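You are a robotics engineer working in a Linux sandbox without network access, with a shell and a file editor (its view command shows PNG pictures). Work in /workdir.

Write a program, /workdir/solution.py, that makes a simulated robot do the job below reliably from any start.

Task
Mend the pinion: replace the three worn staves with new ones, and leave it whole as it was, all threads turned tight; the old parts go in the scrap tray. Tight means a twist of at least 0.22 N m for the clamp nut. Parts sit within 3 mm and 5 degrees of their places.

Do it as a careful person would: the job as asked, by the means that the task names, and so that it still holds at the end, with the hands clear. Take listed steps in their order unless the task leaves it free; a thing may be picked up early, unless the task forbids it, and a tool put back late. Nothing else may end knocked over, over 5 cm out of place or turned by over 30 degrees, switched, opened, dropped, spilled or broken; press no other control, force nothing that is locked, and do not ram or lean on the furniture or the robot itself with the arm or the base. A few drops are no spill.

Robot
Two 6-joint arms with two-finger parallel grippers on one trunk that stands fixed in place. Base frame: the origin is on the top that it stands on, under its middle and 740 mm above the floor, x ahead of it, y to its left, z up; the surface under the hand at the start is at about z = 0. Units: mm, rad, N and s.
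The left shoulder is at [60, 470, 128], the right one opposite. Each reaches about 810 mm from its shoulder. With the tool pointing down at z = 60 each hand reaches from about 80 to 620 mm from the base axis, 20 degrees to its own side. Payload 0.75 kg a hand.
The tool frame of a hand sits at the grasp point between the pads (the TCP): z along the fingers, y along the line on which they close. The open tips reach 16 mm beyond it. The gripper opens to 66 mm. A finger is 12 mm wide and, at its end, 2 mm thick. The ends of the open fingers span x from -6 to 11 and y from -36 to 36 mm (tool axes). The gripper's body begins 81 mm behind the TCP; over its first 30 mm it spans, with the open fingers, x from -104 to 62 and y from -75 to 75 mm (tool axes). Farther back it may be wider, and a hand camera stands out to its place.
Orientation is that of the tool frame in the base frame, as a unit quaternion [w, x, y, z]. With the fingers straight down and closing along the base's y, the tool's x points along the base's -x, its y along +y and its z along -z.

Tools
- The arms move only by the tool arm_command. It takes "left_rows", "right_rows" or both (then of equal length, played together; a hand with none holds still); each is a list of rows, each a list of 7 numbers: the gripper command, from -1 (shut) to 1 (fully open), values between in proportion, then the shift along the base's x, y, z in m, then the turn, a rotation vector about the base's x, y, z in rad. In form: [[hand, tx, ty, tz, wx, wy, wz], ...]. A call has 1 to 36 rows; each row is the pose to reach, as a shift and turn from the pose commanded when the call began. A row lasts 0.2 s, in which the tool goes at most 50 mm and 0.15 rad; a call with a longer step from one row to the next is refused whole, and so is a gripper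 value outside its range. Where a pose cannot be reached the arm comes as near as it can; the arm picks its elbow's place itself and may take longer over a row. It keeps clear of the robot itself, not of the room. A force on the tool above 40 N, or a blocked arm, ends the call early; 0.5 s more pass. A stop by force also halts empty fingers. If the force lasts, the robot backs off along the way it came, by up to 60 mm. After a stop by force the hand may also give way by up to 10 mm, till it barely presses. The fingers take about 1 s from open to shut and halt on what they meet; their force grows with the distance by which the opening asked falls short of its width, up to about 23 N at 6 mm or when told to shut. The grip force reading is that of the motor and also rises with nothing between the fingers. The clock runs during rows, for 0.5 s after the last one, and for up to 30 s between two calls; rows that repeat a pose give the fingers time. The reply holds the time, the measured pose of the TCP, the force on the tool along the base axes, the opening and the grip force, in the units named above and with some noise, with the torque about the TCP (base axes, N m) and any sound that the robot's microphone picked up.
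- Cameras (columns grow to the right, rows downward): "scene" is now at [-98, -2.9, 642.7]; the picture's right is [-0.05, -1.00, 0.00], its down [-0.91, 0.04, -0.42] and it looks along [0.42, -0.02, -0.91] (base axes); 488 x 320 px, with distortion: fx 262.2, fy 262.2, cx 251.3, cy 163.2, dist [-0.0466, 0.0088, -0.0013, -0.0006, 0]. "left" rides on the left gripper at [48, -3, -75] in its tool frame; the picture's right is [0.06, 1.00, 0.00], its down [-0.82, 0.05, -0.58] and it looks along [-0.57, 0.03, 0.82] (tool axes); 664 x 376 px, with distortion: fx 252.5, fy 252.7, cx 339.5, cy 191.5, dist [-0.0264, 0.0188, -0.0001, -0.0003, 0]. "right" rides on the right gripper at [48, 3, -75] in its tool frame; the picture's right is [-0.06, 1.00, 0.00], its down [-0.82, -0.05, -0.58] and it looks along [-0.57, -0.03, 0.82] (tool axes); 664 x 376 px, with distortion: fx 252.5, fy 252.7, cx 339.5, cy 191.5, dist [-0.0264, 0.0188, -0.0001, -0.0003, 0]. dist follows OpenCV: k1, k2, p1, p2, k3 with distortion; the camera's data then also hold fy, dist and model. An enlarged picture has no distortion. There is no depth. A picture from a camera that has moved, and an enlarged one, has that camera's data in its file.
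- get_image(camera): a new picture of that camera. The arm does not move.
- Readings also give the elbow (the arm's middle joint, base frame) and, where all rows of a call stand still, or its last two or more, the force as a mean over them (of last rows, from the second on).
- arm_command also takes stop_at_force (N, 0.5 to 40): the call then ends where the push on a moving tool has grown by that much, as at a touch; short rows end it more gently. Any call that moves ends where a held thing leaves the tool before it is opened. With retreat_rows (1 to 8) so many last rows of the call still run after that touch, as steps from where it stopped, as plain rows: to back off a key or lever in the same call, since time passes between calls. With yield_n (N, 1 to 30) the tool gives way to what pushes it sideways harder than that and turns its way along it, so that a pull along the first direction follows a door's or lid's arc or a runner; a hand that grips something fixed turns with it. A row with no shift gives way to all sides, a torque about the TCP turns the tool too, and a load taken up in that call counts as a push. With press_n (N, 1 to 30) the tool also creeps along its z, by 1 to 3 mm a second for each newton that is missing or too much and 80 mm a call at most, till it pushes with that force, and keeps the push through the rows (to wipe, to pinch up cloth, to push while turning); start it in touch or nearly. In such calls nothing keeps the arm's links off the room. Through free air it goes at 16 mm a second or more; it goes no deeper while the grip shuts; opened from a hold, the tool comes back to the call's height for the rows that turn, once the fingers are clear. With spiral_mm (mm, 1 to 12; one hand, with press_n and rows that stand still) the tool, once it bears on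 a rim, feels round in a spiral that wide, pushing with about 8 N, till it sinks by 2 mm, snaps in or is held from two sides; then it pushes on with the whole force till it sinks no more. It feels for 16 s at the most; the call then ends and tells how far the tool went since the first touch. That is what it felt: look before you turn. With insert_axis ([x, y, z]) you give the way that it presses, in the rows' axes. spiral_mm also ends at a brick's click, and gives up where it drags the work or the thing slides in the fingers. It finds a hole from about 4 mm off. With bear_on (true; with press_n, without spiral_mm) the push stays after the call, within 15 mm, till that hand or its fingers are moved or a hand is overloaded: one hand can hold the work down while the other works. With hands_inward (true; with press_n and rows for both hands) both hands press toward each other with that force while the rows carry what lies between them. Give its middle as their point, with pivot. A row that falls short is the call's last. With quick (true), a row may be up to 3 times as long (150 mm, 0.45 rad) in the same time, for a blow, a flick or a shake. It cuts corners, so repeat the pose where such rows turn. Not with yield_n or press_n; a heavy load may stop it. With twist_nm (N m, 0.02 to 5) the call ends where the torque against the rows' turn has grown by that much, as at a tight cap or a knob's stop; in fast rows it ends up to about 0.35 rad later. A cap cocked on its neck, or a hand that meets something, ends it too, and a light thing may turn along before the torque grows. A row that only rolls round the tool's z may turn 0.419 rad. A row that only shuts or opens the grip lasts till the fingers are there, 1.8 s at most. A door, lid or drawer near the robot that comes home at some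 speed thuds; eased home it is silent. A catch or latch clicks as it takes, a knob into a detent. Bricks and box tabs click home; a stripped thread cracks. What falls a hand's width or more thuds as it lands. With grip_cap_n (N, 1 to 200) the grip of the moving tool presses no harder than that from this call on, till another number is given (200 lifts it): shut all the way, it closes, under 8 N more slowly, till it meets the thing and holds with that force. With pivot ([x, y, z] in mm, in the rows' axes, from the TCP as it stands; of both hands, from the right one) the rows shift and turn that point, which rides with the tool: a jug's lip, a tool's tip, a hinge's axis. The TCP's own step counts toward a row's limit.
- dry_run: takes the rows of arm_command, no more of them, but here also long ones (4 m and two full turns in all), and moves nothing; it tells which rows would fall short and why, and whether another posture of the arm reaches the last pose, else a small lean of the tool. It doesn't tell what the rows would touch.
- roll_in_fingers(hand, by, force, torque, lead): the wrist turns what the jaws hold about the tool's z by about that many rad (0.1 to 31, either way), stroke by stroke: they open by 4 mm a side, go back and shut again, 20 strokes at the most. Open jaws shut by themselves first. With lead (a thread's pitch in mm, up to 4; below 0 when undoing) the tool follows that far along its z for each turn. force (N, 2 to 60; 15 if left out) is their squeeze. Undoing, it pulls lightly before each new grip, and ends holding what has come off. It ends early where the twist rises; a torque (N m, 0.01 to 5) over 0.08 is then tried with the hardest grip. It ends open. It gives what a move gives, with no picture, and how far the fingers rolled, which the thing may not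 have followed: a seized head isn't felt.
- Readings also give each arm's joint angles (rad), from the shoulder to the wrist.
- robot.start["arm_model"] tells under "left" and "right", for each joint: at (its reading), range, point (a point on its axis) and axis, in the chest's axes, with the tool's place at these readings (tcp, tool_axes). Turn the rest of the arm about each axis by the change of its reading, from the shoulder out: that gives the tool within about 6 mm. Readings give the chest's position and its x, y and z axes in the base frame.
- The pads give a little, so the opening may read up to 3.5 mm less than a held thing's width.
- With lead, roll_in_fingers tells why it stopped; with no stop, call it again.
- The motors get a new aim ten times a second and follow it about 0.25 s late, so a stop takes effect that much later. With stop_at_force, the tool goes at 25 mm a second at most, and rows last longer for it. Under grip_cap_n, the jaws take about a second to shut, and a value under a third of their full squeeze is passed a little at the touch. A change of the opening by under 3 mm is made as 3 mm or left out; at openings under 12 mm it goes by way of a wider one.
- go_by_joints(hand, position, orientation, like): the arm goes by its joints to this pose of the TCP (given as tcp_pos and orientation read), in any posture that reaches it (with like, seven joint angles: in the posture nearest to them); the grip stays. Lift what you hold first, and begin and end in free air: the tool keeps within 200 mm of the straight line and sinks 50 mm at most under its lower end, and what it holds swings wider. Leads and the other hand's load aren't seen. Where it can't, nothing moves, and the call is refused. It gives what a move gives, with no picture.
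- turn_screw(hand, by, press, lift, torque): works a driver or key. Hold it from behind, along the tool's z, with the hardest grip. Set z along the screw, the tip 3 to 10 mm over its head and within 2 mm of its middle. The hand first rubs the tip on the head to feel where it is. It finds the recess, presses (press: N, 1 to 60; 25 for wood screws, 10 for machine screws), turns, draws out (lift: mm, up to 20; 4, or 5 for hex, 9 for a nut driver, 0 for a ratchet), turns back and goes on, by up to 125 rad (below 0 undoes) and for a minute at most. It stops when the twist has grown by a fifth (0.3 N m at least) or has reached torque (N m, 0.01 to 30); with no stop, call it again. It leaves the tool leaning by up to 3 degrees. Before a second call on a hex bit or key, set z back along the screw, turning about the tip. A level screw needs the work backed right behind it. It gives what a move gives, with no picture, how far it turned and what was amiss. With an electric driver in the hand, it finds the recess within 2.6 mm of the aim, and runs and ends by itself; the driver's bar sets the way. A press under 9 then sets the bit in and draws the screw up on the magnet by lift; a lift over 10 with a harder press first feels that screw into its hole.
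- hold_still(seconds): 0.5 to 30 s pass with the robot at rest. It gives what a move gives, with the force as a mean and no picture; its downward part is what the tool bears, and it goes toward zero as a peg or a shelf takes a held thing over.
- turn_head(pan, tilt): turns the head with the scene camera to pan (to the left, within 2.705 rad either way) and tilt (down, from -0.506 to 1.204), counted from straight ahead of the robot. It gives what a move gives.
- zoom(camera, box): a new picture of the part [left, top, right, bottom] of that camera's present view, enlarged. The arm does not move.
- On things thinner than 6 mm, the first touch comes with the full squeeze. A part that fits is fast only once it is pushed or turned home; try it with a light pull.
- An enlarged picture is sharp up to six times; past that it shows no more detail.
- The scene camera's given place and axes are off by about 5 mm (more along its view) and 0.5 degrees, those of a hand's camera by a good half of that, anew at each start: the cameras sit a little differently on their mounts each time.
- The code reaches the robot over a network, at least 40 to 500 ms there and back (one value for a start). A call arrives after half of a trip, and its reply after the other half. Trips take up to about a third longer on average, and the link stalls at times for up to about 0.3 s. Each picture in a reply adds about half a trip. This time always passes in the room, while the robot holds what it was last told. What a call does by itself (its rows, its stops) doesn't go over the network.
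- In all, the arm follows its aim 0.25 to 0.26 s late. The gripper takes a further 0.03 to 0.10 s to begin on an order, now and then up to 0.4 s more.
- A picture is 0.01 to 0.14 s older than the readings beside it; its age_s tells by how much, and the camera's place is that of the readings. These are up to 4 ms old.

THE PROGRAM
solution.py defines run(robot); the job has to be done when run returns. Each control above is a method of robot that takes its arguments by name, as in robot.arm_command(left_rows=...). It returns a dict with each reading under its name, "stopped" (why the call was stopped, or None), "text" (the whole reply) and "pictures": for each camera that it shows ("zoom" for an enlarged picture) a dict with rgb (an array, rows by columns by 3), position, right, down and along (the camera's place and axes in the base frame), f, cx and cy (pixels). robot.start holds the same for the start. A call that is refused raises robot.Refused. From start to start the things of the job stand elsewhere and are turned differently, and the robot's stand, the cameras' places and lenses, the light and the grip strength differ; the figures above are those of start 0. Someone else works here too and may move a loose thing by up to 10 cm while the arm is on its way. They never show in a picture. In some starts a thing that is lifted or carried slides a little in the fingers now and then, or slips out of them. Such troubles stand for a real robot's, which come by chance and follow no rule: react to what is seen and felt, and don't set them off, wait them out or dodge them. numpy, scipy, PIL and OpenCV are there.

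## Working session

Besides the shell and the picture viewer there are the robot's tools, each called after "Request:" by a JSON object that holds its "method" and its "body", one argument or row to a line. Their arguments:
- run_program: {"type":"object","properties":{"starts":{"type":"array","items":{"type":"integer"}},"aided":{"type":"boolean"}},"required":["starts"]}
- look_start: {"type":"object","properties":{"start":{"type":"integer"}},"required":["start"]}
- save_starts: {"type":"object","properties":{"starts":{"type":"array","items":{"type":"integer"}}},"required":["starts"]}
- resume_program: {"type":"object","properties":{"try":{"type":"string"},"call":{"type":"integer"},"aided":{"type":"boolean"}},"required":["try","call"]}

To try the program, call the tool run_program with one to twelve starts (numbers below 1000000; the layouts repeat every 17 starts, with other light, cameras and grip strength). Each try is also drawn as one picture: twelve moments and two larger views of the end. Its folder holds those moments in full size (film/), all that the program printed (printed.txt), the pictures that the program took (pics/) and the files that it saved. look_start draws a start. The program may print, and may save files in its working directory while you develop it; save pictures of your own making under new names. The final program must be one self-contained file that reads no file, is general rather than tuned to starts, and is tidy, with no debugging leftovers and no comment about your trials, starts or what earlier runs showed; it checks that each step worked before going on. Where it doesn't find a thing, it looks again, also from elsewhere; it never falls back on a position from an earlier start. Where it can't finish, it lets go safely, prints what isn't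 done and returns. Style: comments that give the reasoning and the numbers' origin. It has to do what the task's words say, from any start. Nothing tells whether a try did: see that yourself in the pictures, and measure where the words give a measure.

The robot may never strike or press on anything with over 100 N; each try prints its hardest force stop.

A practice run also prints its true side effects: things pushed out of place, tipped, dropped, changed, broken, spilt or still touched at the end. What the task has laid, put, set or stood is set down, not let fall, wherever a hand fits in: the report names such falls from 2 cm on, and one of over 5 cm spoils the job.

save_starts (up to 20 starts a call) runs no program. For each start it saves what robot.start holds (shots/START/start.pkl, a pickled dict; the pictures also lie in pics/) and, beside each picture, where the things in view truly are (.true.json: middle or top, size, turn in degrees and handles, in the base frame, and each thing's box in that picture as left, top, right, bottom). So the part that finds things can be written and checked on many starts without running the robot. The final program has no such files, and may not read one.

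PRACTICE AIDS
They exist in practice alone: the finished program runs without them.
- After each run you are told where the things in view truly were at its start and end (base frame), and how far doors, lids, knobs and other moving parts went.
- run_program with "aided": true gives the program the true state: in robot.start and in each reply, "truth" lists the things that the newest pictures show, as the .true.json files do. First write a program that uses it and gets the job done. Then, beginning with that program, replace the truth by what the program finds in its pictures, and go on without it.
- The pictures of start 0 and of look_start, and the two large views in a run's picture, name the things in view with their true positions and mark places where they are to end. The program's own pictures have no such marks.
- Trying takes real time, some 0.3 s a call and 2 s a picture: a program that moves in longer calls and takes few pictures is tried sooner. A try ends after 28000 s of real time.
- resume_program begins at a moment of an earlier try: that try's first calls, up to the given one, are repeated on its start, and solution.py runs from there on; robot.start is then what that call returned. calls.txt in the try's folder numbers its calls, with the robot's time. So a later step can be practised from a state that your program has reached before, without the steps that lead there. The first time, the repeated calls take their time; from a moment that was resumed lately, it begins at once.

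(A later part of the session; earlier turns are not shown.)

```bash
cd /workdir; cat dev/src/60_staves.py dev/src/70_job.py dev/debug.py dev/build.py dev/y1.py dev/y3.py dev/vw.py
```

```text
# ---------------------------------------------------------------------------------------------------------------
# The staves

STAVE_HOLD = 79.0                       # the pads' height above its lower tip; any lower and they meet its neighbours
STAVE_WIDTH, STAVE_OPENING = 18.4, 26.0             # the opening as read with a stave, and that to get round one
HOVER = 25.0                            # a stave is lined up this far above its seat
STANDING = [3, 3, 2, 0.01, 0.01, 0.001]             # the doubt about a stave that stands in a hole


def stave_grip(foot, side, lean):
    return with_point_at(foot + STAVE_HOLD * Z, hand_axes(side, lean), PADS)


class Staves:
    """Carries the worn staves from the opened pinion to the tray, and new ones from the rack to the pinion."""

    def __init__(self, bench):
        self.bench = bench
        self.filled = set(range(8))
        self.tray = self.rack = None
        self.scrapped, self.slots = 0, [-1, 0, 1]

    def foot(self, k, cage=None):
        pos, rot = (cage.pos, cage.rot) if cage else (self.bench.centre, self.bench.axes)
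        return pos + rot @ (hole_place(k) + FOOT_Z * Z)

    def see_cage(self, view):
        fit = Fit(view, cage_shape(self.filled), self.bench.centre, self.bench.axes, [3, 3, 3, 0.01, 0.01, 0.02], 4)
        if fit.share < SEEN:
            raise Mishap('the opened pinion does not look as it should')
        return fit

    def find_worn(self):
        """The three greyest staves, by red over blue on their tops, which no shadow changes."""
        centre = self.bench.centre
        arm = self.bench.nearest(centre)
        for side in self.bench.facing(arm, centre) + np.array([0, 1.0, -1.0]):
            view = self.bench.look_down(arm, centre + DISC_Z * Z, side, 190, 1.5)
            cage, warmth = self.see_cage(view), []
            for k in range(8):
                colours = view.colours(arc_edge(self.foot(k, cage) + (STAVE_L - TENON_L) * Z, 8, ANY, 24)[:, 0])
                warmth.append(np.median(np.log(colours[:, 0] / colours[:, 2])) if len(colours) > 8 else np.nan)
            if np.isfinite(warmth).all() and np.argmax(np.diff(np.sort(warmth))) == 2:
                return sorted(int(k) for k in np.argsort(warmth)[:3])
        raise Trouble('three worn staves could not be told from the others')

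    def choose_grip(self, arm, foot, posts, choices):
        """Of (side, lean, cost) the best for gripping a stave there: with room for the hand, in reach and cheap."""
        room = Room(HAND + finger_bodies(STAVE_OPENING), post_points(posts + self.bench.standing(arm)))
        rated = [(min(room.at(*stave_grip(foot, side, lean)), 2.5) - cost, side, lean) for side, lean, cost in choices]
        for _, side, lean in sorted(rated, reverse=True):
            pos, rot = stave_grip(foot, side, lean)
            if room.at(pos, rot) > -2 and arm.reaches(pos, rot) and arm.reaches(pos + (HOVER + 10) * Z, rot):
                return side, lean
        raise Mishap(f'the {arm.side} hand finds no room at a stave')

    def grip_in_cage(self, arm, k):
        """The fingers close along the ring, give or take 35 degrees, with the camera outside it."""
        centre, axes = self.bench.centre, self.bench.axes
        posts = [(centre + axes @ foot, r, max(low, 80), high) for foot, r, low, high in cage_posts(self.filled - {k})]
        radial = bearing(self.foot(k) - centre)
        return self.choose_grip(arm, self.foot(k), posts, [
            (radial + skew, lean, abs(skew) + 2.5 * abs(lean))
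            for skew in np.arange(-6, 7) * 0.1 for lean in np.arange(-6, 4) * 0.1])

    def take(self, arm, foot, side, lean):
        """Grip the stave that stands at about `foot`, and draw it out."""
        arm.opening = STAVE_OPENING
        self.bench.use(arm).travel(*stave_grip(foot + 35 * Z, side, lean), CLEAR_Z)
        arm.place(*arm.target(), tries=1)
        fit = locate(arm.look(foot + 70 * Z, 2), stave_shape, foot, LEVEL, STANDING, 8)
        if fit.share < SEEN:
            raise Mishap('the stave was not seen')
        foot = fit.pos + (fit.rot[:, 2] - Z) * STAVE_HOLD
        arm.place(*stave_grip(foot + 35 * Z, side, lean), point=PADS)
        arm.lower(*stave_grip(foot, side, lean))
        arm.seize(fit.pos, fit.rot, STAVE_WIDTH)
        arm.lift(HOVER, 3)

    @staticmethod
    def see_held(arm, view):
        """Find how the stave lies in the hand, and mask it in the view."""
        arm.see_held(view, stave_shape)
        view.hide(stave_corners(*arm.in_base(*arm.held)), 3)

    # Out

    @staticmethod
    def laying(arm, middle, side):
        """The poses that lay the held stave down along `side`: with its tip on the floor the hand sinks in an arc
        about that, and the stave swivels between the pads until its middle is 15 mm from lying."""
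        foot, axes = arm.held
        length, lean = np.linalg.norm(foot - PADS), np.arctan2(-axes[0, 2], -axes[2, 2])
        tip = middle - heading(side) * 46 + 3 * Z
        return [with_point_at(tip + length * (np.cos(tilt) * Z + np.sin(tilt) * heading(side)), hand_axes(side, hand), PADS)
                for tilt, hand in np.linspace((0.4, lean + 0.4), (1.22, 0.15), 5)]

    def scrap(self, k):
        bench = self.bench
        self.tray = self.tray or bench.find_oblong('tray', TRAY, 28)
        (place, yaw), arm = self.tray, bench.nearest(self.tray[0])
        if not arm.held:
            self.take(arm, self.foot(k), *self.grip_in_cage(arm, k))
            self.filled.discard(k)
        view = bench.look_down(arm, place + 20 * Z, bench.facing(arm, place), 300, height=CARRY_Z)
        self.see_held(arm, view)
        fit = locate(view, tray_shape, place, turn(yaw * Z), [4, 4, 3, 0.01, 0.01, 0.1], 30, np.radians([-10, -5, 0, 5, 10]))
        if fit.share < 0.75:            # two of its four sides can be met by chance
            self.tray = None
            raise Mishap('the tray is not where it was')
        self.tray = place, yaw = fit.pos, yaw_of(fit.rot)
        room = Room(HAND, post_points(bench.standing(arm) + [(bench.centre, 85.0, 0.0, 170.0)]))
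        # The wrist leans toward the robot rather than toward whatever stands behind the tray.
        for quarter in sorted(range(4), key=lambda i: np.cos(yaw + i * np.pi / 2) + 0.6 * (i % 2)):
            side, lane = yaw + quarter * np.pi / 2, (-1, 1, 0)[self.scrapped % 3] * (45 if quarter % 2 else 27)
            poses = self.laying(arm, place + heading(side + np.pi / 2) * lane + TRAY_FLOOR_Z * Z, side)
            if all(arm.reaches(*pose) and room.at(*pose) > 10 for pose in poses):
                break
        else:
            raise Trouble('the hand finds no room over the tray')
        pos, rot = poses[0]
        arm.travel(pos + 45 * Z, rot, 200)
        arm.place(pos + 45 * Z, rot, tries=1)
        for pose in poses:
            arm.glide(*pose, 5)
        arm.fingers(32)
        arm.lift(50)
        self.scrapped += 1

    # In

    def take_new(self, arm, lean):
        bench, (place, yaw) = self.bench, self.rack
        feet = [place + heading(yaw) * RACK_PITCH * slot + RACK_FOOT_Z * Z for slot in self.slots]
        view = bench.look_down(arm, feet[0] + 50 * Z, bench.facing(arm, place), 220, 1.5)
        fit = locate(view, stave_shape, feet[0], LEVEL, STANDING, 25)
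        if fit.share < SEEN:
            self.rack = None
            raise Mishap('the rack is not where it was')
        posts = [post for foot in feet[1:] for post in stave_posts(foot + fit.pos - feet[0])]
        side, _ = self.choose_grip(arm, fit.pos, posts + [(bench.centre, 80.0, 0.0, 165.0)], [
            (bench.facing(arm, fit.pos) + skew, lean, 0.5 * abs(skew)) for skew in np.arange(-12, 13) * 0.25])
        self.take(arm, fit.pos, side, lean)
        self.slots.pop(0)

    def renew(self, k):
        bench = self.bench
        self.rack = self.rack or bench.find_oblong('rack', RACK, 10)
        arm = bench.nearest(self.rack[0])
        side, lean = self.grip_in_cage(arm, k)
        if not arm.held:
            self.take_new(arm, lean)
        rot = hand_axes(side, lean)
        arm.travel(*arm.holding_at(self.foot(k) + (HOVER + 8) * Z, rot), CARRY_Z)       # 8 in case it has slid
        arm.place(*arm.target(), tries=1)
        view = arm.look(self.foot(k) + 60 * Z, 1.7)
        self.see_held(arm, view)
        foot = self.foot(k, self.see_cage(view))
        arm.place(*arm.holding_at(foot + HOVER * Z, rot), 0.6, arm.held[0], 6)
        arm.glide(*arm.holding_at(foot - 5 * Z, rot), 2.5)
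        if arm.in_base(*arm.held)[0][2] - foot[2] > 4:
            arm.shiver(0.7)
        if arm.in_base(*arm.held)[0][2] - foot[2] > 4:
            raise Mishap('the new stave does not go into its hole')
        arm.ease()
        arm.fingers(STAVE_OPENING)
        arm.lift(35, 5)
        self.filled.add(k)
        fit = locate(arm.look(foot + 70 * Z, 2), stave_shape, foot, LEVEL, [3, 3, 4, 0.05, 0.05, 0.001], 6)
        if fit.share < SEEN or np.linalg.norm(fit.pos - foot) > 4.5:
            raise Trouble('a new stave does not stand in its hole')


# ---------------------------------------------------------------------------------------------------------------
# The job

def come_clear(arm):
    """After a mishap: keep what is still held, else open the fingers, and rise out of the work."""
    if not arm.holds():
        arm.fingers(min(max(arm.width + 8, STAVE_OPENING), WIDEST))
    pos, rot = arm.target()
    arm.glide(*arm.within_reach(pos + 30 * Z, rot), 5)


def attempt(bench, step, *details):
    """Do a step. Each begins from what it finds, so that it can be begun again after a mishap."""
    for left in reversed(range(4)):
        try:
            return step(*details)
        except (Mishap, bench.robot.Refused):
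            if not left:
                raise
            if bench.out:
                come_clear(bench.out)


def mend(bench):
    """Does the job, and before each step yields what is undone if that step fails."""
    yield 'nothing is done'
    bench.survey()
    clamp, staves = Clamp(bench), Staves(bench)
    yield 'the nut is not off'
    attempt(bench, clamp.nut_off)
    yield 'the top disc is not off'
    attempt(bench, clamp.disc_off)
    yield 'the worn staves are not all in the tray'
    worn = attempt(bench, staves.find_worn)
    for k in worn:
        attempt(bench, staves.scrap, k)
    yield 'the new staves are not all in'
    for k in worn:
        attempt(bench, staves.renew, k)
    yield 'the top disc is not back'
    attempt(bench, clamp.disc_on)
    yield 'the nut is not back on'
    attempt(bench, clamp.nut_on)
    yield 'the nut is not tight'
    attempt(bench, clamp.tighten)


def run(robot):
    bench, undone = Bench(robot), None
    try:
        for undone in mend(bench):
            pass
        bench.use(None)
        print('The pinion is mended.')
    except (Trouble, robot.Refused) as trouble:
        print(f'Not finished: {undone}, nor what comes after it ({trouble}).')


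# ---- development only ----
import pickle, traceback, base64
np.set_printoptions(linewidth=220, suppress=True, precision=2)
PNG = True; TXT = []; VIEWS = []; CLOCK = [0, 0]
def say(*a): TXT.append(f'[{CLOCK[0]} {CLOCK[1]:.0f}s] ' + ' '.join(f'{x:.2f}' if isinstance(x, (float, np.floating)) else str(x) for x in a))
def keep(tag, view, **extra):
    ok, png = cv2.imencode('.png', view.rgb.astype(np.uint8)) if PNG else cv2.imencode('.jpg', view.rgb.astype(np.uint8), [1, 93])
    VIEWS.append(dict(tag=tag, call=CLOCK[0], png=png, eye=view.eye, rot=view.rot, focal=view.focal, centre=view.centre, dist=view.dist,
                      clear=np.packbits(view.clear > .5), **extra))
def dump():
    pickle.dump(VIEWS, open('views.pkl', 'wb')); open('say.txt', 'w').write('\n'.join(TXT) + '\n')
class Spy:
    def __init__(s, robot): s._r = robot; s.start = robot.start; s.Refused = robot.Refused; s.truth = robot.start.get('truth')
    def __getattr__(s, name):
        if name.startswith('_'): raise AttributeError(name)
        def call(**k):
            r = getattr(s._r, name)(**k); CLOCK[0] += 1; CLOCK[1] = r.get('clock', CLOCK[1])
            if 'truth' in r: s.truth = r['truth']
            if r.get('stopped'): say('STOPPED', name, r['stopped'])
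            odd = [l for l in r['text'].split('\n') if not any(l.startswith(p) for p in ('clock', 'left_', 'right_', 'chest', 'head', 'left joints', 'right joints', 'taken')) and 'it has an f' not in l]
            if odd: say('TEXT', name, odd)
            return r
        return call
def truth(robot, name): return [t for t in robot.truth if t['name'] == name]
def tell(tag, a):
    p, R = a.target()
    say(tag, a.side[0], 'pos', a.pos, 'defl', a.pos - p, np.degrees(rotvec(a.rot @ R.T)), 'w', a.width, 'f', np.array(a.reply[a.side + '_force']), 't', a.torque, 'j7', a.joints[5])
def scene_zoom(robot, point, zoom=5, tag='scene'):
    v = View(robot.get_image(camera='scene')['pictures']['scene']) if not hasattr(scene_zoom, 'v') else scene_zoom.v
    scene_zoom.v = v
    z = View(robot.zoom(camera='scene', box=v.box(point, zoom))['pictures']['zoom']); keep(tag, z); return z
def state_save(name, obj):
    class P(pickle.Pickler):
        def persistent_id(s, o): return 'robot' if isinstance(o, Spy) else ('cls:' + o.__name__ if isinstance(o, type) and globals().get(o.__name__) is o and o.__module__ == View.__module__ else None)
        def reducer_override(s, o):
            if type(o).__module__ == View.__module__ and not isinstance(o, (type, Spy)) and hasattr(o, '__dict__') and not callable(o):
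                return (object.__new__, (type(o),), o.__dict__)
            return NotImplemented
    P(open(f'state_{name}_{CLOCK[0]}.pkl', 'wb')).dump(obj); say('CHECKPOINT', name)
def state_load(robot, path):
    class U(pickle.Unpickler):
        def persistent_load(s, i): return robot if i == 'robot' else globals()[i[4:]]
    import io, zlib
    return U(io.BytesIO(zlib.decompress(base64.b64decode(STATE)))).load()

import sys as _sys, time as _time
def _caller(d=2):
    f = _sys._getframe(d)
    while f.f_code.co_name.startswith(('<', '_')) and f.f_back: f = f.f_back
    return f.f_code.co_name + '<' + f.f_back.f_code.co_name
def _report(view, shape, fit, pos, rot, who):
    say('FIT', who, fit.pos, 'moved', fit.pos - pos, np.degrees(rotvec(fit.rot @ rot.T)), f'share {fit.share:.2f} n {fit.count}')
    if VIEWS and VIEWS[-1].get('id') == id(view.rgb) and VIEWS[-1]['call'] == CLOCK[0]:
        VIEWS[-1]['pts'] = np.vstack([VIEWS[-1]['pts'], posed(view, shape, fit.pos, fit.rot)[:, 0]])
    else: keep(who.split('<')[0], view, pts=posed(view, shape, fit.pos, fit.rot)[:, 0], id=id(view.rgb), prior=(pos, rot), fit=(fit.pos, fit.rot))
_locate = locate; _inside = [0]
def locate(view, shape, pos, rot, *a, **k):
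    _inside[0] += 1
    try: fit = _locate(view, shape, pos, rot, *a, **k)
    finally: _inside[0] -= 1
    _report(view, shape, fit, pos, rot, _caller()); return fit
_fit = Fit.__init__
def _init(self, view, shape, pos, rot, *a, **k):
    _fit(self, view, shape, pos, rot, *a, **k)
    if not _inside[0]: _report(view, shape, self, pos, rot, _caller())
Fit.__init__ = _init
def _trace(cls, name, after):
    f = getattr(cls, name)
    def _g(self, *a, **k):
        c0 = CLOCK[0]; r = f(self, *a, **k); after(self, a, k, r, CLOCK[0] - c0, _caller()); return r
    setattr(cls, name, _g)
def _arm(name):
    def _after(a, args, k, r, n, who):
        if who.split('<')[0] in ('lift', 'lower', 'place', 'touch', 'twist', 'travel', 'ease'): return
        say(f'  {a.side[0]}.{name}', *[x for x in args[:1] if np.ndim(x) == 0], f'({n})', who.split('<')[0], 'pos', a.pos.round(1), 'lag', a.lag().round(1), 'w', a.width, f'tz {a.torque[2]:.2f}', '' if r is None else r)
    _trace(Arm, name, _after)
for _n in ('place', 'lift', 'lower', 'glide', 'roll', 'twist', 'touch', 'fingers', 'shiver', 'travel', 'ease'): _arm(_n)
_trace(Arm, 'calibrate', lambda a, args, k, r, n, who: say('CAL', a.side, r, np.degrees(a.zeros), a.shift, a.eye))
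_trace(Staves, 'choose_grip', lambda s, args, k, r, n, who: say('GRIP', args[0].side, args[1], np.degrees(r)))
_trace(Staves, 'find_worn', lambda s, args, k, r, n, who: say('WORN', r))
_trace(Bench, 'free_spot', lambda s, args, k, r, n, who: say('SPOT', r))
_trace(Bench, 'find_oblong', lambda s, args, k, r, n, who: say('OBLONG', args[0], r[0], np.degrees(r[1])))

_mishap = Trouble.__init__
def _tinit(self, *a): Exception.__init__(self, *a); say('!!', type(self).__name__, *a, _caller())
Trouble.__init__ = _tinit
_attempt = attempt
def attempt(bench, step, *d):
    say('==', step.__name__, *d, f'real {_time.time() - _T0:.0f}')
    OBJ[type(step.__self__).__name__] = step.__self__
    if CHECK and not (bench.out and bench.out.held): state_save(step.__name__ + ''.join(map(str, d)), (bench, OBJ.get('Clamp'), OBJ.get('Staves')))
    return _attempt(bench, step, *d)
_T0 = _time.time(); OBJ = {}; CHECK = True
_trace(Arm, 'see_held', lambda a, args, k, r, n, who: say('HELD', a.held[0], np.degrees(rotvec(upright(-a.held[1][:, 2])))))
_trace(Arm, 'seize', lambda a, args, k, r, n, who: say('SEIZED', a.held[0], np.degrees(rotvec(upright(-a.held[1][:, 2])))))
"""build.py [experiment.py [state.pkl]] -> solution.py"""
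import sys, glob, base64, zlib
src = ''.join(open(f).read() for f in sorted(glob.glob('/workdir/dev/src/*.py')))
open('/workdir/dev/sol.py', 'w').write(src)
if len(sys.argv) > 1:
    src += open('/workdir/dev/debug.py').read()
    if len(sys.argv) > 2:
        src += f'\nSTATE = {base64.b64encode(zlib.compress(open(sys.argv[2], "rb").read()))!r}\nCLOCK[0] = {int(sys.argv[2][:-4].split("_")[-1])}\n'
    else: src += '\nSTATE = None\n'
    src += open(sys.argv[1]).read()
    src += '''
_run = run
def run(robot):
    try: main(Spy(robot))
    except Exception: say(traceback.format_exc()); print(traceback.format_exc()[-700:])
    finally: dump()
'''
compile(src, 'solution.py', 'exec')
open('/workdir/solution.py', 'w').write(src)
def main(robot):
    _run(robot)
_lift = Arm.lift
def lift(a, by, step=10.0):
    if a.held and a.grip < 20 and by == HOVER:
        a.see_held(a.look(a.pos - 30 * Z, 2), stave_shape); _lift(a, by, step); a.see_held(a.look(a.pos - 30 * Z, 2), stave_shape)
    else: _lift(a, by, step)
Arm.lift = lift
def main(robot):
    _run(robot)
import sys, glob, pickle
sys.path.insert(0, '/workdir/dev')
from sol import *
np.set_printoptions(linewidth=200, suppress=True, precision=2)
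def last(k=-1): return sorted(glob.glob('/workdir/runs/*'))[k]
def views(run=None):
    out = []
    for d in pickle.load(open((run or last()) + '/views.pkl', 'rb')):
        rgb = cv2.imdecode(d['png'], 1)
        v = View(dict(rgb=rgb, position=d['eye'], right=d['rot'][:, 0], down=d['rot'][:, 1], along=d['rot'][:, 2], f=d['focal'][0], fy=d['focal'][1], cx=d['centre'][0], cy=d['centre'][1], dist=d['dist']))
        v.clear = np.unpackbits(d['clear'])[:rgb.shape[0] * rgb.shape[1]].reshape(rgb.shape[:2]).astype(np.float32)
        v.tag = d['tag']; v.d = d; out.append(v)
    return out
def show(v, pts=None, scale=1, gamma=.8, mask=True, col=(0, 255, 0), label=True):
    im = (255 * (v.rgb / 255) ** gamma).astype(np.uint8)
    if mask:
        e = cv2.morphologyEx((v.clear > .5).astype(np.uint8), cv2.MORPH_GRADIENT, np.ones((2, 2))) > 0; im[e] = (0, 160, 255)
    im = cv2.resize(im, None, fx=scale, fy=scale, interpolation=cv2.INTER_CUBIC if scale > 1 else cv2.INTER_AREA)
    if pts is not None:
        if pts.ndim == 3: pts = pts[:, 0]
        for u in v.pixels(pts):
            if np.all(np.abs(u) < 5000): cv2.circle(im, tuple(int(((x + .5) * scale - .5) * 16) for x in u), 12, col, -1, cv2.LINE_AA, 4)
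    if label and hasattr(v, 'tag'): cv2.putText(im, f"{v.tag} {v.d['call']}", (4, 14), 0, .5, (255, 255, 255), 1, cv2.LINE_AA)
    return im
def sheet(ims, cols=2, out='/workdir/pics/m.png'):
    H = max(i.shape[0] for i in ims); W = max(i.shape[1] for i in ims); rows = -(-len(ims) // cols)
    M = np.zeros((rows * H, min(cols, len(ims)) * W, 3), np.uint8)
    for k, i in enumerate(ims): M[k // cols * H:k // cols * H + i.shape[0], k % cols * W:k % cols * W + i.shape[1]] = i
    cv2.imwrite(out, M[..., ::-1])
def load_state(path):
    import sol
    class U(pickle.Unpickler):
        def persistent_load(s, i): return None if i == 'robot' else getattr(sol, i[4:])
    return U(open(path, 'rb')).load()
if __name__ == '__main__':
    # vw.py run cols scale tagprefix...
    run = last() if sys.argv[1] == '-' else sys.argv[1]
    V = [v for v in views(run) if len(sys.argv) < 5 or any(v.tag.startswith(t) or str(v.d['call']) == t for t in sys.argv[4:])]
    sheet([show(v, v.d.get('pts'), float(sys.argv[3])) for v in V], int(sys.argv[2])); print([(v.tag, v.d['call']) for v in V])
```

```bash
cd /workdir; for s in 0 1 2; do echo "=== $s"; grep -E '!!|==|HELD|SEIZED|STOPPED|TEXT|WORN|SPOT|OBLONG|GRIP' runs/022_start$s/say.txt | cut -c1-200; done
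```

```text
=== 0
[38 94s] SPOT [122. 258.   0.]
[38 94s] == nut_off real 67
[39 94s] SPOT [383. 123.   0.]
[53 132s] SEIZED [ 0.03  0.   22.88] [-0.01  0.02  0.  ]
[57 141s] SEIZED [-0.66 -0.   23.25] [0.1  0.06 0.  ]
[61 151s] SEIZED [ 0.78 -0.   22.77] [-0.1  -0.25  0.  ]
[65 161s] SEIZED [ 0.21 -0.   22.88] [-0.06 -0.19  0.  ]
[69 171s] SEIZED [ 0.45 -0.   22.34] [-0.2  -0.19  0.  ]
[73 182s] SEIZED [ 0.52 -0.   22.42] [-0.25 -0.35  0.  ]
[77 192s] SEIZED [ 1.05 -0.   21.56] [-0.31 -0.4   0.  ]
[84 211s] SEIZED [-0.44 -0.   23.86] [0.13 0.18 0.  ]
[88 222s] SEIZED [ 0.72 -0.   23.48] [-0.07 -0.07  0.  ]
[92 232s] SEIZED [ 0.08 -0.   23.06] [-0.12 -0.02  0.  ]
[98 246s] SEIZED [ 0.6  -0.   22.22] [0.2  0.01 0.  ]
[104 260s] SEIZED [ 0.7  -0.   22.31] [0.2  0.16 0.  ]
[110 274s] SEIZED [ 0.47 -0.   22.32] [0.12 0.1  0.  ]
[126 308s] == disc_off real 215
[135 333s] SEIZED [ 3.87  0.   37.23] [ 0.19 -0.26  0.  ]
[151 369s] == _g real 261
[153 374s] WORN [2, 4, 7]
[153 374s] == scrap 2 real 264
[155 379s] OBLONG tray [ 236. -183.    0.] 65.00
[155 379s] GRIP right [192.08  94.58  28.  ] [113.22  -5.73]
[163 404s] SEIZED [-3.64  0.   84.67] [0.37 5.49 0.  ]
[164 404s] HELD [-3.23  0.7  83.47] [0.67 5.05 0.  ]
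[166 407s] HELD [-3.13  0.67 83.46] [0.6 5.  0. ]
[168 413s] HELD [-3.59  0.48 84.08] [0.54 5.09 0.  ]
[177 437s] == scrap 4 real 308
[177 437s] GRIP right [142.34  44.32  28.  ] [-179.7     5.73]
[185 459s] SEIZED [11.27 -0.   87.26] [-0.47 -5.88  0.  ]
[186 459s] HELD [11.72 -1.43 86.72] [-1.02 -5.67  0.  ]
[188 463s] HELD [11.55  0.18 87.8 ] [ 0.21 -5.63  0.  ]
[190 469s] HELD [11.56  0.06 88.68] [ 0.14 -5.74  0.  ]
[199 493s] == scrap 7 real 350
[199 493s] GRIP right [227.88   9.41  28.  ] [-44.7    5.73]
[208 518s] SEIZED [12.22  0.   87.96] [ 0.7  -5.84  0.  ]
[209 518s] HELD [11.78  2.3  88.61] [ 1.78 -6.26  0.  ]
[211 521s] HELD [11.81  1.71 88.68] [ 1.34 -6.26  0.  ]
[213 528s] HELD [11.79  1.63 89.27] [ 1.32 -6.3   0.  ]
[222 551s] == renew 2 real 399
[224 556s] OBLONG rack [287. 279.   0.] 85.00
[224 556s] GRIP left [192.08  94.58  28.  ] [90.3   5.73]
[226 560s] GRIP left [283.69 218.45   7.36] [171.73   5.73]
[232 575s] SEIZED [12.45  0.   86.96] [ 0.22 -6.19  0.  ]
[233 575s] HELD [12.1   1.27 87.5 ] [ 0.66 -6.27  0.  ]
[235 578s] HELD [12.17  1.2  87.44] [ 0.61 -6.3   0.  ]
[238 588s] HELD [12.4   1.01 86.13] [ 0.51 -5.92  0.  ]
[247 611s] == renew 4 real 452
[247 611s] GRIP left [142.34  44.32  28.  ] [-179.7     5.73]
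[249 616s] GRIP left [286.84 278.12   7.8 ] [179.85   5.73]
[256 633s] SEIZED [11.62 -0.   86.47] [ 0.   -6.04  0.  ]
[257 633s] HELD [10.03 -0.82 86.94] [-0.91 -5.85  0.  ]
[259 637s] HELD [10.14 -0.76 86.81] [-0.86 -5.88  0.  ]
[262 648s] HELD [10.16 -0.48 86.69] [-0.65 -5.85  0.  ]
[270 667s] == renew 7 real 497
[270 667s] GRIP left [227.88   9.41  28.  ] [-44.7    5.73]
[272 673s] GRIP left [291.31 337.38   7.9 ] [189.67   5.73]
[280 694s] SEIZED [10.87  0.   86.62] [ 0.12 -5.86  0.  ]
[281 694s] HELD [10.21  0.1  87.05] [-0.2 -6.   0. ]
[283 698s] HELD [10.17  0.19 87.63] [-0.2  -6.25  0.  ]
[287 712s] HELD [ 9.97  0.38 91.08] [ 0.01 -5.54  0.  ]
[294 729s] == disc_on real 547
[304 760s] SEIZED [ 2.84 -0.   35.16] [-0.08 -0.04  0.  ]
[307 768s] HELD [ 1.91  0.41 34.67] [0.13 0.36 0.  ]
[321 802s] == nut_on real 603
[331 828s] SEIZED [ 2.01  0.   23.6 ] [0.92 0.25 0.  ]
[334 837s] HELD [ 1.34  0.45 23.79] [0.53 0.38 0.  ]
[347 876s] SEIZED [ 0.01  0.   23.38] [0.16 0.19 0.  ]
[351 886s] SEIZED [ 2.28  0.   23.99] [-0.14 -0.06  0.  ]
[355 897s] SEIZED [ 1.06  0.   25.07] [-0.05  0.15  0.  ]
[361 913s] SEIZED [ 0.96  0.   24.61] [0.22 0.02 0.  ]
[365 924s] SEIZED [ 2.36  0.   24.74] [ 0.18 -0.16  0.  ]
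[369 934s] SEIZED [ 1.08  0.   25.43] [0.22 0.   0.  ]
[374 947s] SEIZED [ 0.58  0.   23.16] [0.21 0.08 0.  ]
[378 958s] SEIZED [ 0.11  0.   23.77] [0.13 0.28 0.  ]
[382 968s] SEIZED [ 1.61  0.   24.43] [-0.04  0.01  0.  ]
[385 975s] == tighten real 733
=== 1
[39 90s] SPOT [  68. -165.    0.]
[39 90s] == nut_off real 65
[40 90s] SPOT [ 356. -147.    0.]
[54 130s] SEIZED [ 0.11  0.   24.35] [-0.16 -0.22  0.  ]
[62 151s] SEIZED [ 1.65  0.   19.6 ] [0.52 0.02 0.  ]
[70 174s] SEIZED [ 0.78  0.   28.51] [-0.37  0.35  0.  ]
[78 196s] SEIZED [ 1.25  0.   20.94] [ 0.42 -0.36  0.  ]
[83 209s] SEIZED [-1.  0. 24.] [0.09 0.02 0.  ]
[88 222s] SEIZED [ 1.3   0.   23.84] [0.12 0.26 0.  ]
[92 232s] SEIZED [ 1.41  0.   22.03] [0.02 0.09 0.  ]
[96 243s] SEIZED [ 0.98  0.   22.49] [0.03 0.34 0.  ]
[100 253s] SEIZED [ 1.49  0.   22.52] [0.02 0.21 0.  ]
[108 275s] SEIZED [ 2.27  0.   21.6 ] [ 0.42 -0.23  0.  ]
[115 292s] SEIZED [ 0.9   0.   21.25] [ 0.2  -0.06  0.  ]
[125 318s] SEIZED [-1.12  0.   23.28] [ 0.33 -0.02  0.  ]
[126 320s] STOPPED arm_command stopped in row 4 (right hand): the held thing left the tool; the commanded pose is now the measured one
[126 320s] TEXT arm_command ['stopped in row 4 (right hand): the held thing left the tool; the commanded pose is now the measured one']
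[126 320s] !! Mishap the right arm was stopped: stopped in row 4 (right hand): the held thing left the tool; the commanded pose is now the measured one play<roll
[132 330s] SPOT [ 356. -147.    0.]
[149 376s] !! Mishap the fingers shut to 0 mm, not to 53 seize<_g
[153 386s] SPOT [ 356. -147.    0.]
[170 435s] SEIZED [-0.15  0.   27.82] [-0.06 -0.1   0.  ]
[178 455s] SEIZED [ 0.93  0.   22.58] [ 0.09 -0.11  0.  ]
[194 490s] == disc_off real 313
[203 515s] SEIZED [ 4.68  0.   36.14] [ 0.05 -0.35  0.  ]
[218 549s] == _g real 358
[220 554s] WORN [2, 4, 7]
[220 554s] == scrap 2 real 361
[222 559s] OBLONG tray [ 215. -264.    0.] 75.00
[222 559s] GRIP right [243.45  40.71  28.  ] [89.81  5.73]
[231 586s] SEIZED [14.04  0.   86.95] [ 0.56 -6.05  0.  ]
[232 586s] HELD [13.15  0.67 86.31] [ 0.56 -6.04  0.  ]
[234 589s] HELD [12.6   0.61 86.38] [ 0.52 -5.62  0.  ]
[236 596s] HELD [12.54  0.45 86.37] [ 0.43 -5.52  0.  ]
[245 618s] == scrap 4 real 409
[245 618s] GRIP right [193.29  -9.12  28.  ] [179.81   5.73]
[255 645s] SEIZED [10.78  0.   85.28] [ 0.58 -5.7   0.  ]
[256 645s] HELD [11.01  1.69 85.04] [ 1.35 -5.66  0.  ]
[258 648s] HELD [10.95  1.61 85.01] [ 1.29 -5.56  0.  ]
[260 654s] HELD [10.81  1.39 85.29] [ 1.18 -5.54  0.  ]
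[269 676s] == scrap 7 real 456
[269 676s] GRIP right [278.53 -44.76  28.  ] [-45.19   5.73]
[278 704s] SEIZED [11.29 -0.   87.33] [-0.03 -5.76  0.  ]
[279 704s] HELD [11.24  0.55 88.2 ] [ 0.44 -5.93  0.  ]
[281 708s] HELD [11.31  0.07 88.62] [ 0.09 -6.16  0.  ]
[283 715s] HELD [11.14 -0.06 89.39] [ 0.08 -6.27  0.  ]
[292 737s] == renew 2 real 502
[294 742s] OBLONG rack [380. 225.   0.] 70.00
[294 742s] GRIP left [243.45  40.71  28.  ] [89.81  5.73]
[296 746s] GRIP left [364.22 166.09   5.22] [169.78   5.73]
[306 771s] SEIZED [12.97  0.   86.12] [ 0.43 -6.3   0.  ]
[307 771s] HELD [12.21  1.93 86.62] [ 1.45 -6.56  0.  ]
[309 775s] HELD [12.12  1.67 86.32] [ 1.28 -6.35  0.  ]
[312 784s] HELD [12.08  1.43 86.58] [ 1.11 -6.44  0.  ]
[323 812s] == renew 4 real 563
[323 812s] GRIP left [193.29  -9.12  28.  ] [179.81   5.73]
[325 818s] GRIP left [382.08 223.05   4.78] [176.4    5.73]
[332 834s] SEIZED [11.3   0.   86.81] [ 0.24 -5.87  0.  ]
[333 834s] HELD [12.    0.38 86.49] [ 0.27 -6.01  0.  ]
[335 837s] HELD [12.02  0.32 86.49] [ 0.23 -5.98  0.  ]
[338 847s] HELD [11.96  0.3  86.45] [ 0.23 -5.97  0.  ]
[349 875s] == renew 7 real 612
[349 875s] GRIP left [278.53 -44.76  28.  ] [-45.19   0.  ]
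[351 880s] GRIP left [399.78 280.12   5.87] [182.91   0.  ]
[361 904s] SEIZED [ 4.19 -0.   86.94] [ 0.21 -0.22  0.  ]
[362 904s] HELD [ 3.39 -1.62 87.21] [-1.21 -0.39  0.  ]
[364 908s] HELD [ 3.44 -1.54 87.38] [-1.18 -0.55  0.  ]
[368 922s] HELD [ 3.35 -1.35 87.53] [-0.99 -0.56  0.  ]
[379 950s] == disc_on real 675
[390 985s] SEIZED [ 3.48  0.   36.83] [-0.1   0.47  0.  ]
[393 994s] HELD [ 4.55  0.01 36.19] [0.09 0.86 0.  ]
[409 1032s] == nut_on real 739
[418 1055s] SEIZED [ 0.37 -0.   24.04] [-0.34  0.6   0.  ]
[421 1064s] HELD [ 1.16 -0.06 23.95] [-0.24  1.09  0.  ]
[440 1121s] SEIZED [ 0.98 -0.   22.5 ] [0.08 0.14 0.  ]
[447 1140s] SEIZED [ 0.92 -0.   21.98] [-0.25 -0.02  0.  ]
[452 1153s] SEIZED [-0.06 -0.   23.2 ] [-0.37  0.29  0.  ]
[459 1173s] SEIZED [ 0.65 -0.   24.6 ] [-0.09 -0.13  0.  ]
[467 1195s] SEIZED [ 0.77 -0.   24.37] [-0.13  0.02  0.  ]
[475 1217s] SEIZED [-1.77 -0.   25.6 ] [ 0.11 -0.06  0.  ]
[483 1239s] SEIZED [-0.39 -0.   19.09] [-0.29  0.04  0.  ]
[487 1249s] SEIZED [ 0.82 -0.   24.52] [ 0.09 -0.08  0.  ]
[495 1271s] SEIZED [ 2.54 -0.   26.77] [ 0.21 -0.13  0.  ]
[498 1278s] == tighten real 925
=== 2
[39 102s] SPOT [311. 195.   0.]
[39 102s] == nut_off real 71
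[40 102s] SPOT [257. 375.   0.]
[57 150s] SEIZED [ 0.32  0.   23.35] [0.27 0.12 0.  ]
[61 158s] SEIZED [-1.7   0.   23.65] [0.03 0.13 0.  ]
[65 168s] SEIZED [ 0.61 -0.   23.47] [-0.23 -0.26  0.  ]
[72 187s] SEIZED [ 0.78  0.   24.63] [ 0.1  -0.11  0.  ]
[76 197s] SEIZED [ 1.15 -0.   24.12] [-0.14 -0.18  0.  ]
[80 207s] SEIZED [ 0.08 -0.   23.76] [-0.1  0.   0. ]
[84 217s] SEIZED [ 0.75 -0.   23.26] [-0.24 -0.11  0.  ]
[88 227s] SEIZED [ 1.27  0.   22.76] [-0.12 -0.3   0.  ]
[92 237s] SEIZED [ 1.14  0.   22.2 ] [-0.21 -0.24  0.  ]
[97 250s] SEIZED [ 1.04  0.   22.93] [ 0.01 -0.2   0.  ]
[101 260s] SEIZED [ 0.31 -0.   22.89] [-0.15 -0.05  0.  ]
[107 274s] SEIZED [ 1.89  0.   22.06] [0.1  0.04 0.  ]
[113 287s] SEIZED [ 0.71  0.   22.55] [0.14 0.07 0.  ]
[129 322s] == disc_off real 238
[139 353s] SEIZED [ 4.34  0.   36.7 ] [ 0.41 -0.06  0.  ]
[155 389s] == _g real 284
[157 395s] WORN [2, 4, 7]
[157 395s] == scrap 2 real 288
[159 401s] OBLONG tray [ 155. -186.    0.] 55.00
[159 401s] GRIP right [147.33  87.93  28.  ] [66.46  0.  ]
[169 432s] SEIZED [ 3.82  0.   86.41] [ 0.46 -0.19  0.  ]
[170 432s] HELD [ 3.06  0.63 87.23] [ 0.58 -0.4   0.  ]
[172 436s] HELD [ 3.45  0.47 86.77] [ 0.47 -0.5   0.  ]
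[175 447s] HELD [ 3.18  0.39 87.94] [ 0.41 -0.78  0.  ]
[184 469s] == scrap 4 real 342
[184 469s] GRIP right [96.79 38.48 28.  ] [162.19   0.  ]
[194 498s] SEIZED [ 3.11  0.   86.68] [0.05 0.44 0.  ]
[195 498s] HELD [ 2.88  0.65 87.36] [0.56 0.27 0.  ]
[197 501s] HELD [ 2.96  0.64 87.41] [0.57 0.2  0.  ]
[199 508s] HELD [ 2.97  0.57 87.46] [0.55 0.19 0.  ]
[208 530s] == scrap 7 real 386
[208 530s] GRIP right [181.76   2.2   28.  ] [-45.62   5.73]
[218 558s] SEIZED [10.87  0.   86.72] [ 0.16 -5.65  0.  ]
[219 558s] HELD [11.44  1.16 87.63] [ 0.98 -5.94  0.  ]
[221 561s] HELD [11.38  0.28 87.97] [ 0.3  -5.85  0.  ]
[223 568s] HELD [11.3   0.49 88.67] [ 0.47 -6.02  0.  ]
[232 590s] == renew 2 real 431
[234 595s] OBLONG rack [131. 276.   0.] 95.00
[234 595s] GRIP left [147.33  87.93  28.  ] [89.38  5.73]
[236 599s] GRIP left [136.26 216.04   5.19] [146.86   5.73]
[244 618s] SEIZED [12.45 -0.   86.55] [-0.1  -5.95  0.  ]
[245 618s] HELD [12.47 -0.06 86.29] [-0.84 -6.16  0.  ]
[247 622s] HELD [12.53 -0.01 86.24] [-0.81 -6.2   0.  ]
[250 632s] HELD [12.61  0.06 85.74] [-0.7  -6.05  0.  ]
[258 656s] !! Mishap the new stave does not go into its hole renew<attempt
[259 659s] GRIP left [147.33  87.93  28.  ] [89.38  5.73]
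[262 668s] HELD [15.27  1.02 83.89] [ 0.02 -8.35  0.  ]
[273 696s] == renew 4 real 515
[273 696s] GRIP left [96.79 38.48 28.  ] [162.19   0.  ]
[275 701s] GRIP left [128.83 277.15   5.45] [149.8   0. ]
[285 725s] SEIZED [ 4.32  0.   86.43] [ 0.01 -0.02  0.  ]
[286 725s] HELD [ 4.65  1.33 87.11] [ 0.22 -0.24  0.  ]
[288 728s] HELD [ 4.68  1.32 87.09] [ 0.22 -0.25  0.  ]
[291 739s] HELD [ 4.78  1.32 87.02] [ 0.24 -0.28  0.  ]
[301 763s] == renew 7 real 570
[301 763s] GRIP left [181.76   2.2   28.  ] [-45.62   5.73]
[303 770s] GRIP left [120.71 336.72   5.98] [154.67   5.73]
[312 790s] SEIZED [10.99  0.   86.62] [ 0.02 -5.86  0.  ]
[313 790s] HELD [10.34  0.69 86.73] [-0.23 -5.79  0.  ]
[315 793s] HELD [10.36  0.7  86.83] [-0.22 -5.86  0.  ]
[319 807s] HELD [10.32  0.63 87.09] [-0.28 -6.05  0.  ]
[328 829s] == disc_on real 621
[338 860s] SEIZED [ 4.1   0.   36.65] [ 0.02 -0.45  0.  ]
[341 869s] HELD [ 3.85  0.91 36.29] [0.03 0.32 0.  ]
[357 909s] == nut_on real 690
[366 935s] SEIZED [ 1.11  0.   23.64] [0.37 0.38 0.  ]
[369 945s] HELD [ 1.09  0.9  23.87] [0.1  0.72 0.  ]
[383 986s] SEIZED [-0.51  0.   23.97] [-0.07 -0.8   0.  ]
[387 996s] SEIZED [-0.14  0.   24.28] [-0.02 -0.72  0.  ]
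[391 1006s] SEIZED [ 0.89  0.   24.73] [-0.05 -0.92  0.  ]
[399 1028s] SEIZED [ 1.59  0.   21.56] [-0.13 -0.02  0.  ]
[403 1038s] SEIZED [ 1.46  0.   22.13] [-0.16 -0.34  0.  ]
[407 1048s] SEIZED [-0.48  0.   22.6 ] [-0.06  0.05  0.  ]
[411 1058s] SEIZED [ 1.   -0.   23.15] [-0.18 -0.21  0.  ]
[415 1068s] SEIZED [ 0.95  0.   23.77] [-0.12 -0.28  0.  ]
[419 1078s] SEIZED [ 0.67 -0.   24.61] [-0.09 -0.26  0.  ]
[422 1084s] == tighten real 834
```

```bash
cd /workdir; ls runs/022_start1; sed -n '/== tighten/,$p' runs/022_start1/say.txt | cut -c1-150 | tail -60
```

```text
calls.txt
film
film.png
pics
printed.txt
say.txt
solution.py
state__g_218.pkl
state_disc_off_194.pkl
state_disc_on_379.pkl
state_nut_off_39.pkl
state_nut_on_409.pkl
state_renew2_292.pkl
state_renew4_323.pkl
state_renew7_349.pkl
state_scrap2_220.pkl
state_scrap4_245.pkl
state_scrap7_269.pkl
state_tighten_498.pkl
views.pkl
[527 1347s]   r.lower (1) come_down pos [241.   -6.5 174.4] lag [ 0.2  0.  -3.4] w 65.90 tz -0.05 
[528 1350s]   r.fingers 30.00 (1) stand_fork pos [240.3  -6.5 175.4] lag [-0.5  0.  -2.4] w 30.00 tz 0.00 
[529 1351s]   r.twist -0.12 (1) tighten pos [240.1  -7.3 177.7] lag [-1.1 -1.1 -0.1] w 30.00 tz -0.01 
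[530 1353s]   r.twist -0.12 (1) tighten pos [240.7  -6.3 180.5] lag [-0.8 -0.2  2.8] w 30.00 tz -0.04 
[531 1354s]   r.twist -0.12 (1) tighten pos [240.3  -5.3 180.2] lag [-1.6  0.6  2.4] w 30.00 tz 0.07 
[532 1356s]   r.twist -0.12 (1) tighten pos [241.   -6.1 180.6] lag [-1.3 -0.4  2.8] w 30.00 tz -0.06 
[533 1358s]   r.twist -0.12 (1) tighten pos [241.5  -5.8 180.4] lag [-1.1 -0.3  2.7] w 30.30 tz 0.09 
[534 1359s]   r.twist -0.12 (1) tighten pos [242.   -5.6 180.1] lag [-1.1 -0.1  2.3] w 30.00 tz -0.01 
[535 1361s]   r.twist -0.12 (1) tighten pos [242.1  -5.7 178.8] lag [-1.4 -0.2  1. ] w 30.00 tz 0.13 
[536 1362s]   r.twist -0.12 (1) tighten pos [242.3  -6.  178.7] lag [-1.6 -0.5  1. ] w 30.30 tz 0.14 
[537 1364s]   r.twist -0.12 (1) tighten pos [242.9  -6.  179. ] lag [-1.5 -0.3  1.2] w 30.00 tz 0.13 
[538 1366s]   r.twist -0.12 (1) tighten pos [243.3  -6.  179.2] lag [-1.4 -0.1  1.4] w 30.30 tz 0.08 
[539 1367s]   r.twist -0.12 (1) tighten pos [243.3  -4.9 179.2] lag [-1.8  1.1  1.4] w 30.00 tz -0.06 
[540 1369s]   r.twist -0.12 (1) tighten pos [243.6  -4.8 177.5] lag [-1.9  1.5 -0.3] w 30.30 tz 0.12 
[541 1370s]   r.twist -0.12 (1) tighten pos [243.9  -5.3 177. ] lag [-1.8  1.2 -0.8] w 30.00 tz 0.09 
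[542 1372s]   r.twist -0.12 (1) tighten pos [244.6  -6.6 177.1] lag [-1.4  0.2 -0.7] w 30.00 tz 0.00 
[543 1374s]   r.twist -0.12 (1) tighten pos [245.   -7.5 176.5] lag [-1.3 -0.3 -1.3] w 30.30 tz 0.12 
[544 1375s]   r.twist -0.12 (1) tighten pos [244.9  -7.8 175.8] lag [-1.6 -0.2 -2. ] w 30.00 tz 0.05 
[545 1377s]   r.twist -0.12 (1) tighten pos [245.1  -8.1 175.8] lag [-1.5 -0.1 -2. ] w 30.00 tz 0.09 
[546 1379s]   r.twist -0.12 (1) tighten pos [244.6  -9.8 175.9] lag [-2.1 -1.4 -1.9] w 30.00 tz 0.09 
[547 1380s]   r.twist -0.12 (1) tighten pos [245.3  -8.9 175.9] lag [-1.4 -0.1 -1.9] w 30.00 tz 0.06 
[548 1382s]   r.twist -0.12 (1) tighten pos [246.2  -8.5 176.3] lag [-0.6  0.7 -1.5] w 30.00 tz 0.01 
[549 1383s]   r.twist -0.12 (1) tighten pos [245.7  -9.6 177.9] lag [-1.   0.1  0.2] w 30.00 tz 0.10 
[550 1385s]   r.twist -0.12 (1) tighten pos [245.9  -9.8 177.1] lag [-0.7  0.2 -0.6] w 30.30 tz -0.04 
[551 1387s]   r.twist -0.12 (1) tighten pos [246.   -9.8 176.8] lag [-0.5  0.6 -1. ] w 30.30 tz 0.11 
[552 1388s]   r.twist -0.12 (1) tighten pos [245.7 -10.4 176.7] lag [-0.6  0.4 -1.1] w 30.30 tz 0.03 
[553 1390s]   r.twist -0.12 (1) tighten pos [245.4 -10.9 176.9] lag [-0.7  0.2 -0.9] w 30.30 tz -0.01 
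[554 1391s]   r.twist -0.12 (1) tighten pos [245. -11. 177.] lag [-0.8  0.4 -0.7] w 30.30 tz 0.09 
[555 1393s]   r.twist -0.12 (1) tighten pos [244.4 -11.1 177. ] lag [-1.1  0.6 -0.8] w 30.30 tz 0.12 
[556 1395s]   r.twist -0.12 (1) tighten pos [244.4 -11.4 177.1] lag [-0.8  0.6 -0.7] w 30.30 tz 0.11 
[557 1396s]   r.twist -0.12 (1) tighten pos [244.1 -11.7 177.1] lag [-0.7  0.5 -0.6] w 30.30 tz 0.09 
[558 1398s]   r.twist -0.12 (1) tighten pos [244.2 -11.9 177.2] lag [-0.2  0.4 -0.6] w 30.30 tz 0.13 
[559 1399s]   r.twist -0.12 (1) tighten pos [243.9 -12.  177.3] lag [-0.1  0.4 -0.5] w 30.00 tz 0.09 
[560 1402s]   r.fingers 66.00 (1) tighten pos [243.8 -12.4 179.7] lag [-0.2  0.1  1.9] w 65.90 tz -0.01 
[562 1410s]   r.travel (2) come_down pos [242.4  -9.5 212.4] lag [ 1.4 -3.1  4.6] w 65.90 tz -0.11 
[566 1422s]   r.place (4) come_down pos [239.9  -7.8 208.5] lag [-0.4 -0.6  0.3] w 65.90 tz -0.02 
[567 1425s]   r.lower (1) come_down pos [240.6  -5.7 175.9] lag [-0.4  0.7 -1.9] w 65.90 tz -0.09 
[568 1427s]   r.fingers 30.00 (1) stand_fork pos [240.   -6.1 176.2] lag [-0.9  0.3 -1.5] w 30.00 tz -0.03 
[569 1429s]   r.twist -0.12 (1) tighten pos [240.7  -5.6 177.6] lag [-0.6  0.6 -0.2] w 30.00 tz 0.03 
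[570 1430s]   r.twist -0.12 (1) tighten pos [240.6  -4.2 177.9] lag [-1.   1.8  0.1] w 30.00 tz -0.06 
[571 1432s]   r.twist -0.12 (1) tighten pos [241.2  -4.1 177.2] lag [-0.8  1.6 -0.6] w 30.00 tz -0.02 
[572 1434s]   r.twist -0.12 (1) tighten pos [240.6  -4.5 177.2] lag [-1.8  1.2 -0.6] w 30.30 tz 0.13 
[573 1435s]   r.twist -0.12 (1) tighten pos [241.   -4.6 177.2] lag [-1.8  0.9 -0.6] w 30.00 tz 0.06 
[574 1437s]   r.twist -0.12 (1) tighten pos [241.2  -4.7 177.2] lag [-2.   0.9 -0.5] w 30.00 tz -0.01 
[575 1438s]   r.twist -0.12 (1) tighten pos [241.9  -4.4 177.2] lag [-1.8  1.1 -0.5] w 30.00 tz 0.12 
[576 1440s]   r.twist -0.12 (1) tighten pos [241.8  -5.2 177.8] lag [-2.3  0.4  0.1] w 30.00 tz 0.15 
[577 1442s]   r.twist -0.12 (1) tighten pos [242.7  -4.8 178. ] lag [-1.8  1.   0.3] w 30.00 tz 0.14 
[578 1443s]   r.twist -0.12 (1) tighten pos [242.8  -4.8 178.1] lag [-2.1  1.1  0.4] w 30.00 tz 0.11 
[579 1445s]   r.twist -0.12 (1) tighten pos [243.4  -5.  177.5] lag [-1.9  1.1 -0.3] w 30.00 tz -0.03 
[580 1446s]   r.twist -0.12 (1) tighten pos [243.8  -4.6 177.5] lag [-1.8  1.8 -0.3] w 30.00 tz 0.14 
[581 1448s]   r.twist -0.12 (1) tighten pos [244.3  -5.1 177.2] lag [-1.6  1.6 -0.5] w 30.30 tz 0.10 
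[582 1450s]   r.twist -0.12 (1) tighten pos [244.8  -5.1 176.7] lag [-1.4  1.8 -1.1] w 30.30 tz 0.11 
[583 1451s]   r.twist -0.12 (1) tighten pos [245.3  -6.1 176.8] lag [-1.   1.2 -1. ] w 30.00 tz -0.05 
[584 1453s]   r.twist -0.12 (1) tighten pos [245.6  -6.1 176.6] lag [-1.   1.6 -1.1] w 30.30 tz 0.29 
[585 1454s]   r.twist -0.12 (1) tighten pos [245.6  -6.6 176.7] lag [-1.1  1.5 -1. ] w 31.10 tz 0.60 
[586 1456s]   r.twist 0.30 (1) tighten pos [244.6  -7.  180.8] lag [-1.6  0.1  3.1] w 30.00 tz -0.13 
[587 1459s]   r.fingers 66.00 (1) tighten pos [245.8  -7.1 180.8] lag [-0.5  0.1  3.1] w 65.90 tz -0.01 
[589 1462s]   r.travel (1) look_down pos [246.   -6.2 226. ] lag [-3.9 -1.5  5.5] w 65.90 tz -0.11 
[590 1462s] FIT see_nut<tighten [243.17  -9.22 151.39] moved [-0.12 -0.2  -1.37] [-0.23 -1.5  71.51] share 0.74 n 244
[591 1467s]   r.travel (1) use pos [ 286.5 -397.8  320.2] lag [-3.5  2.2  0.2] w 65.90 tz -0.07 
```

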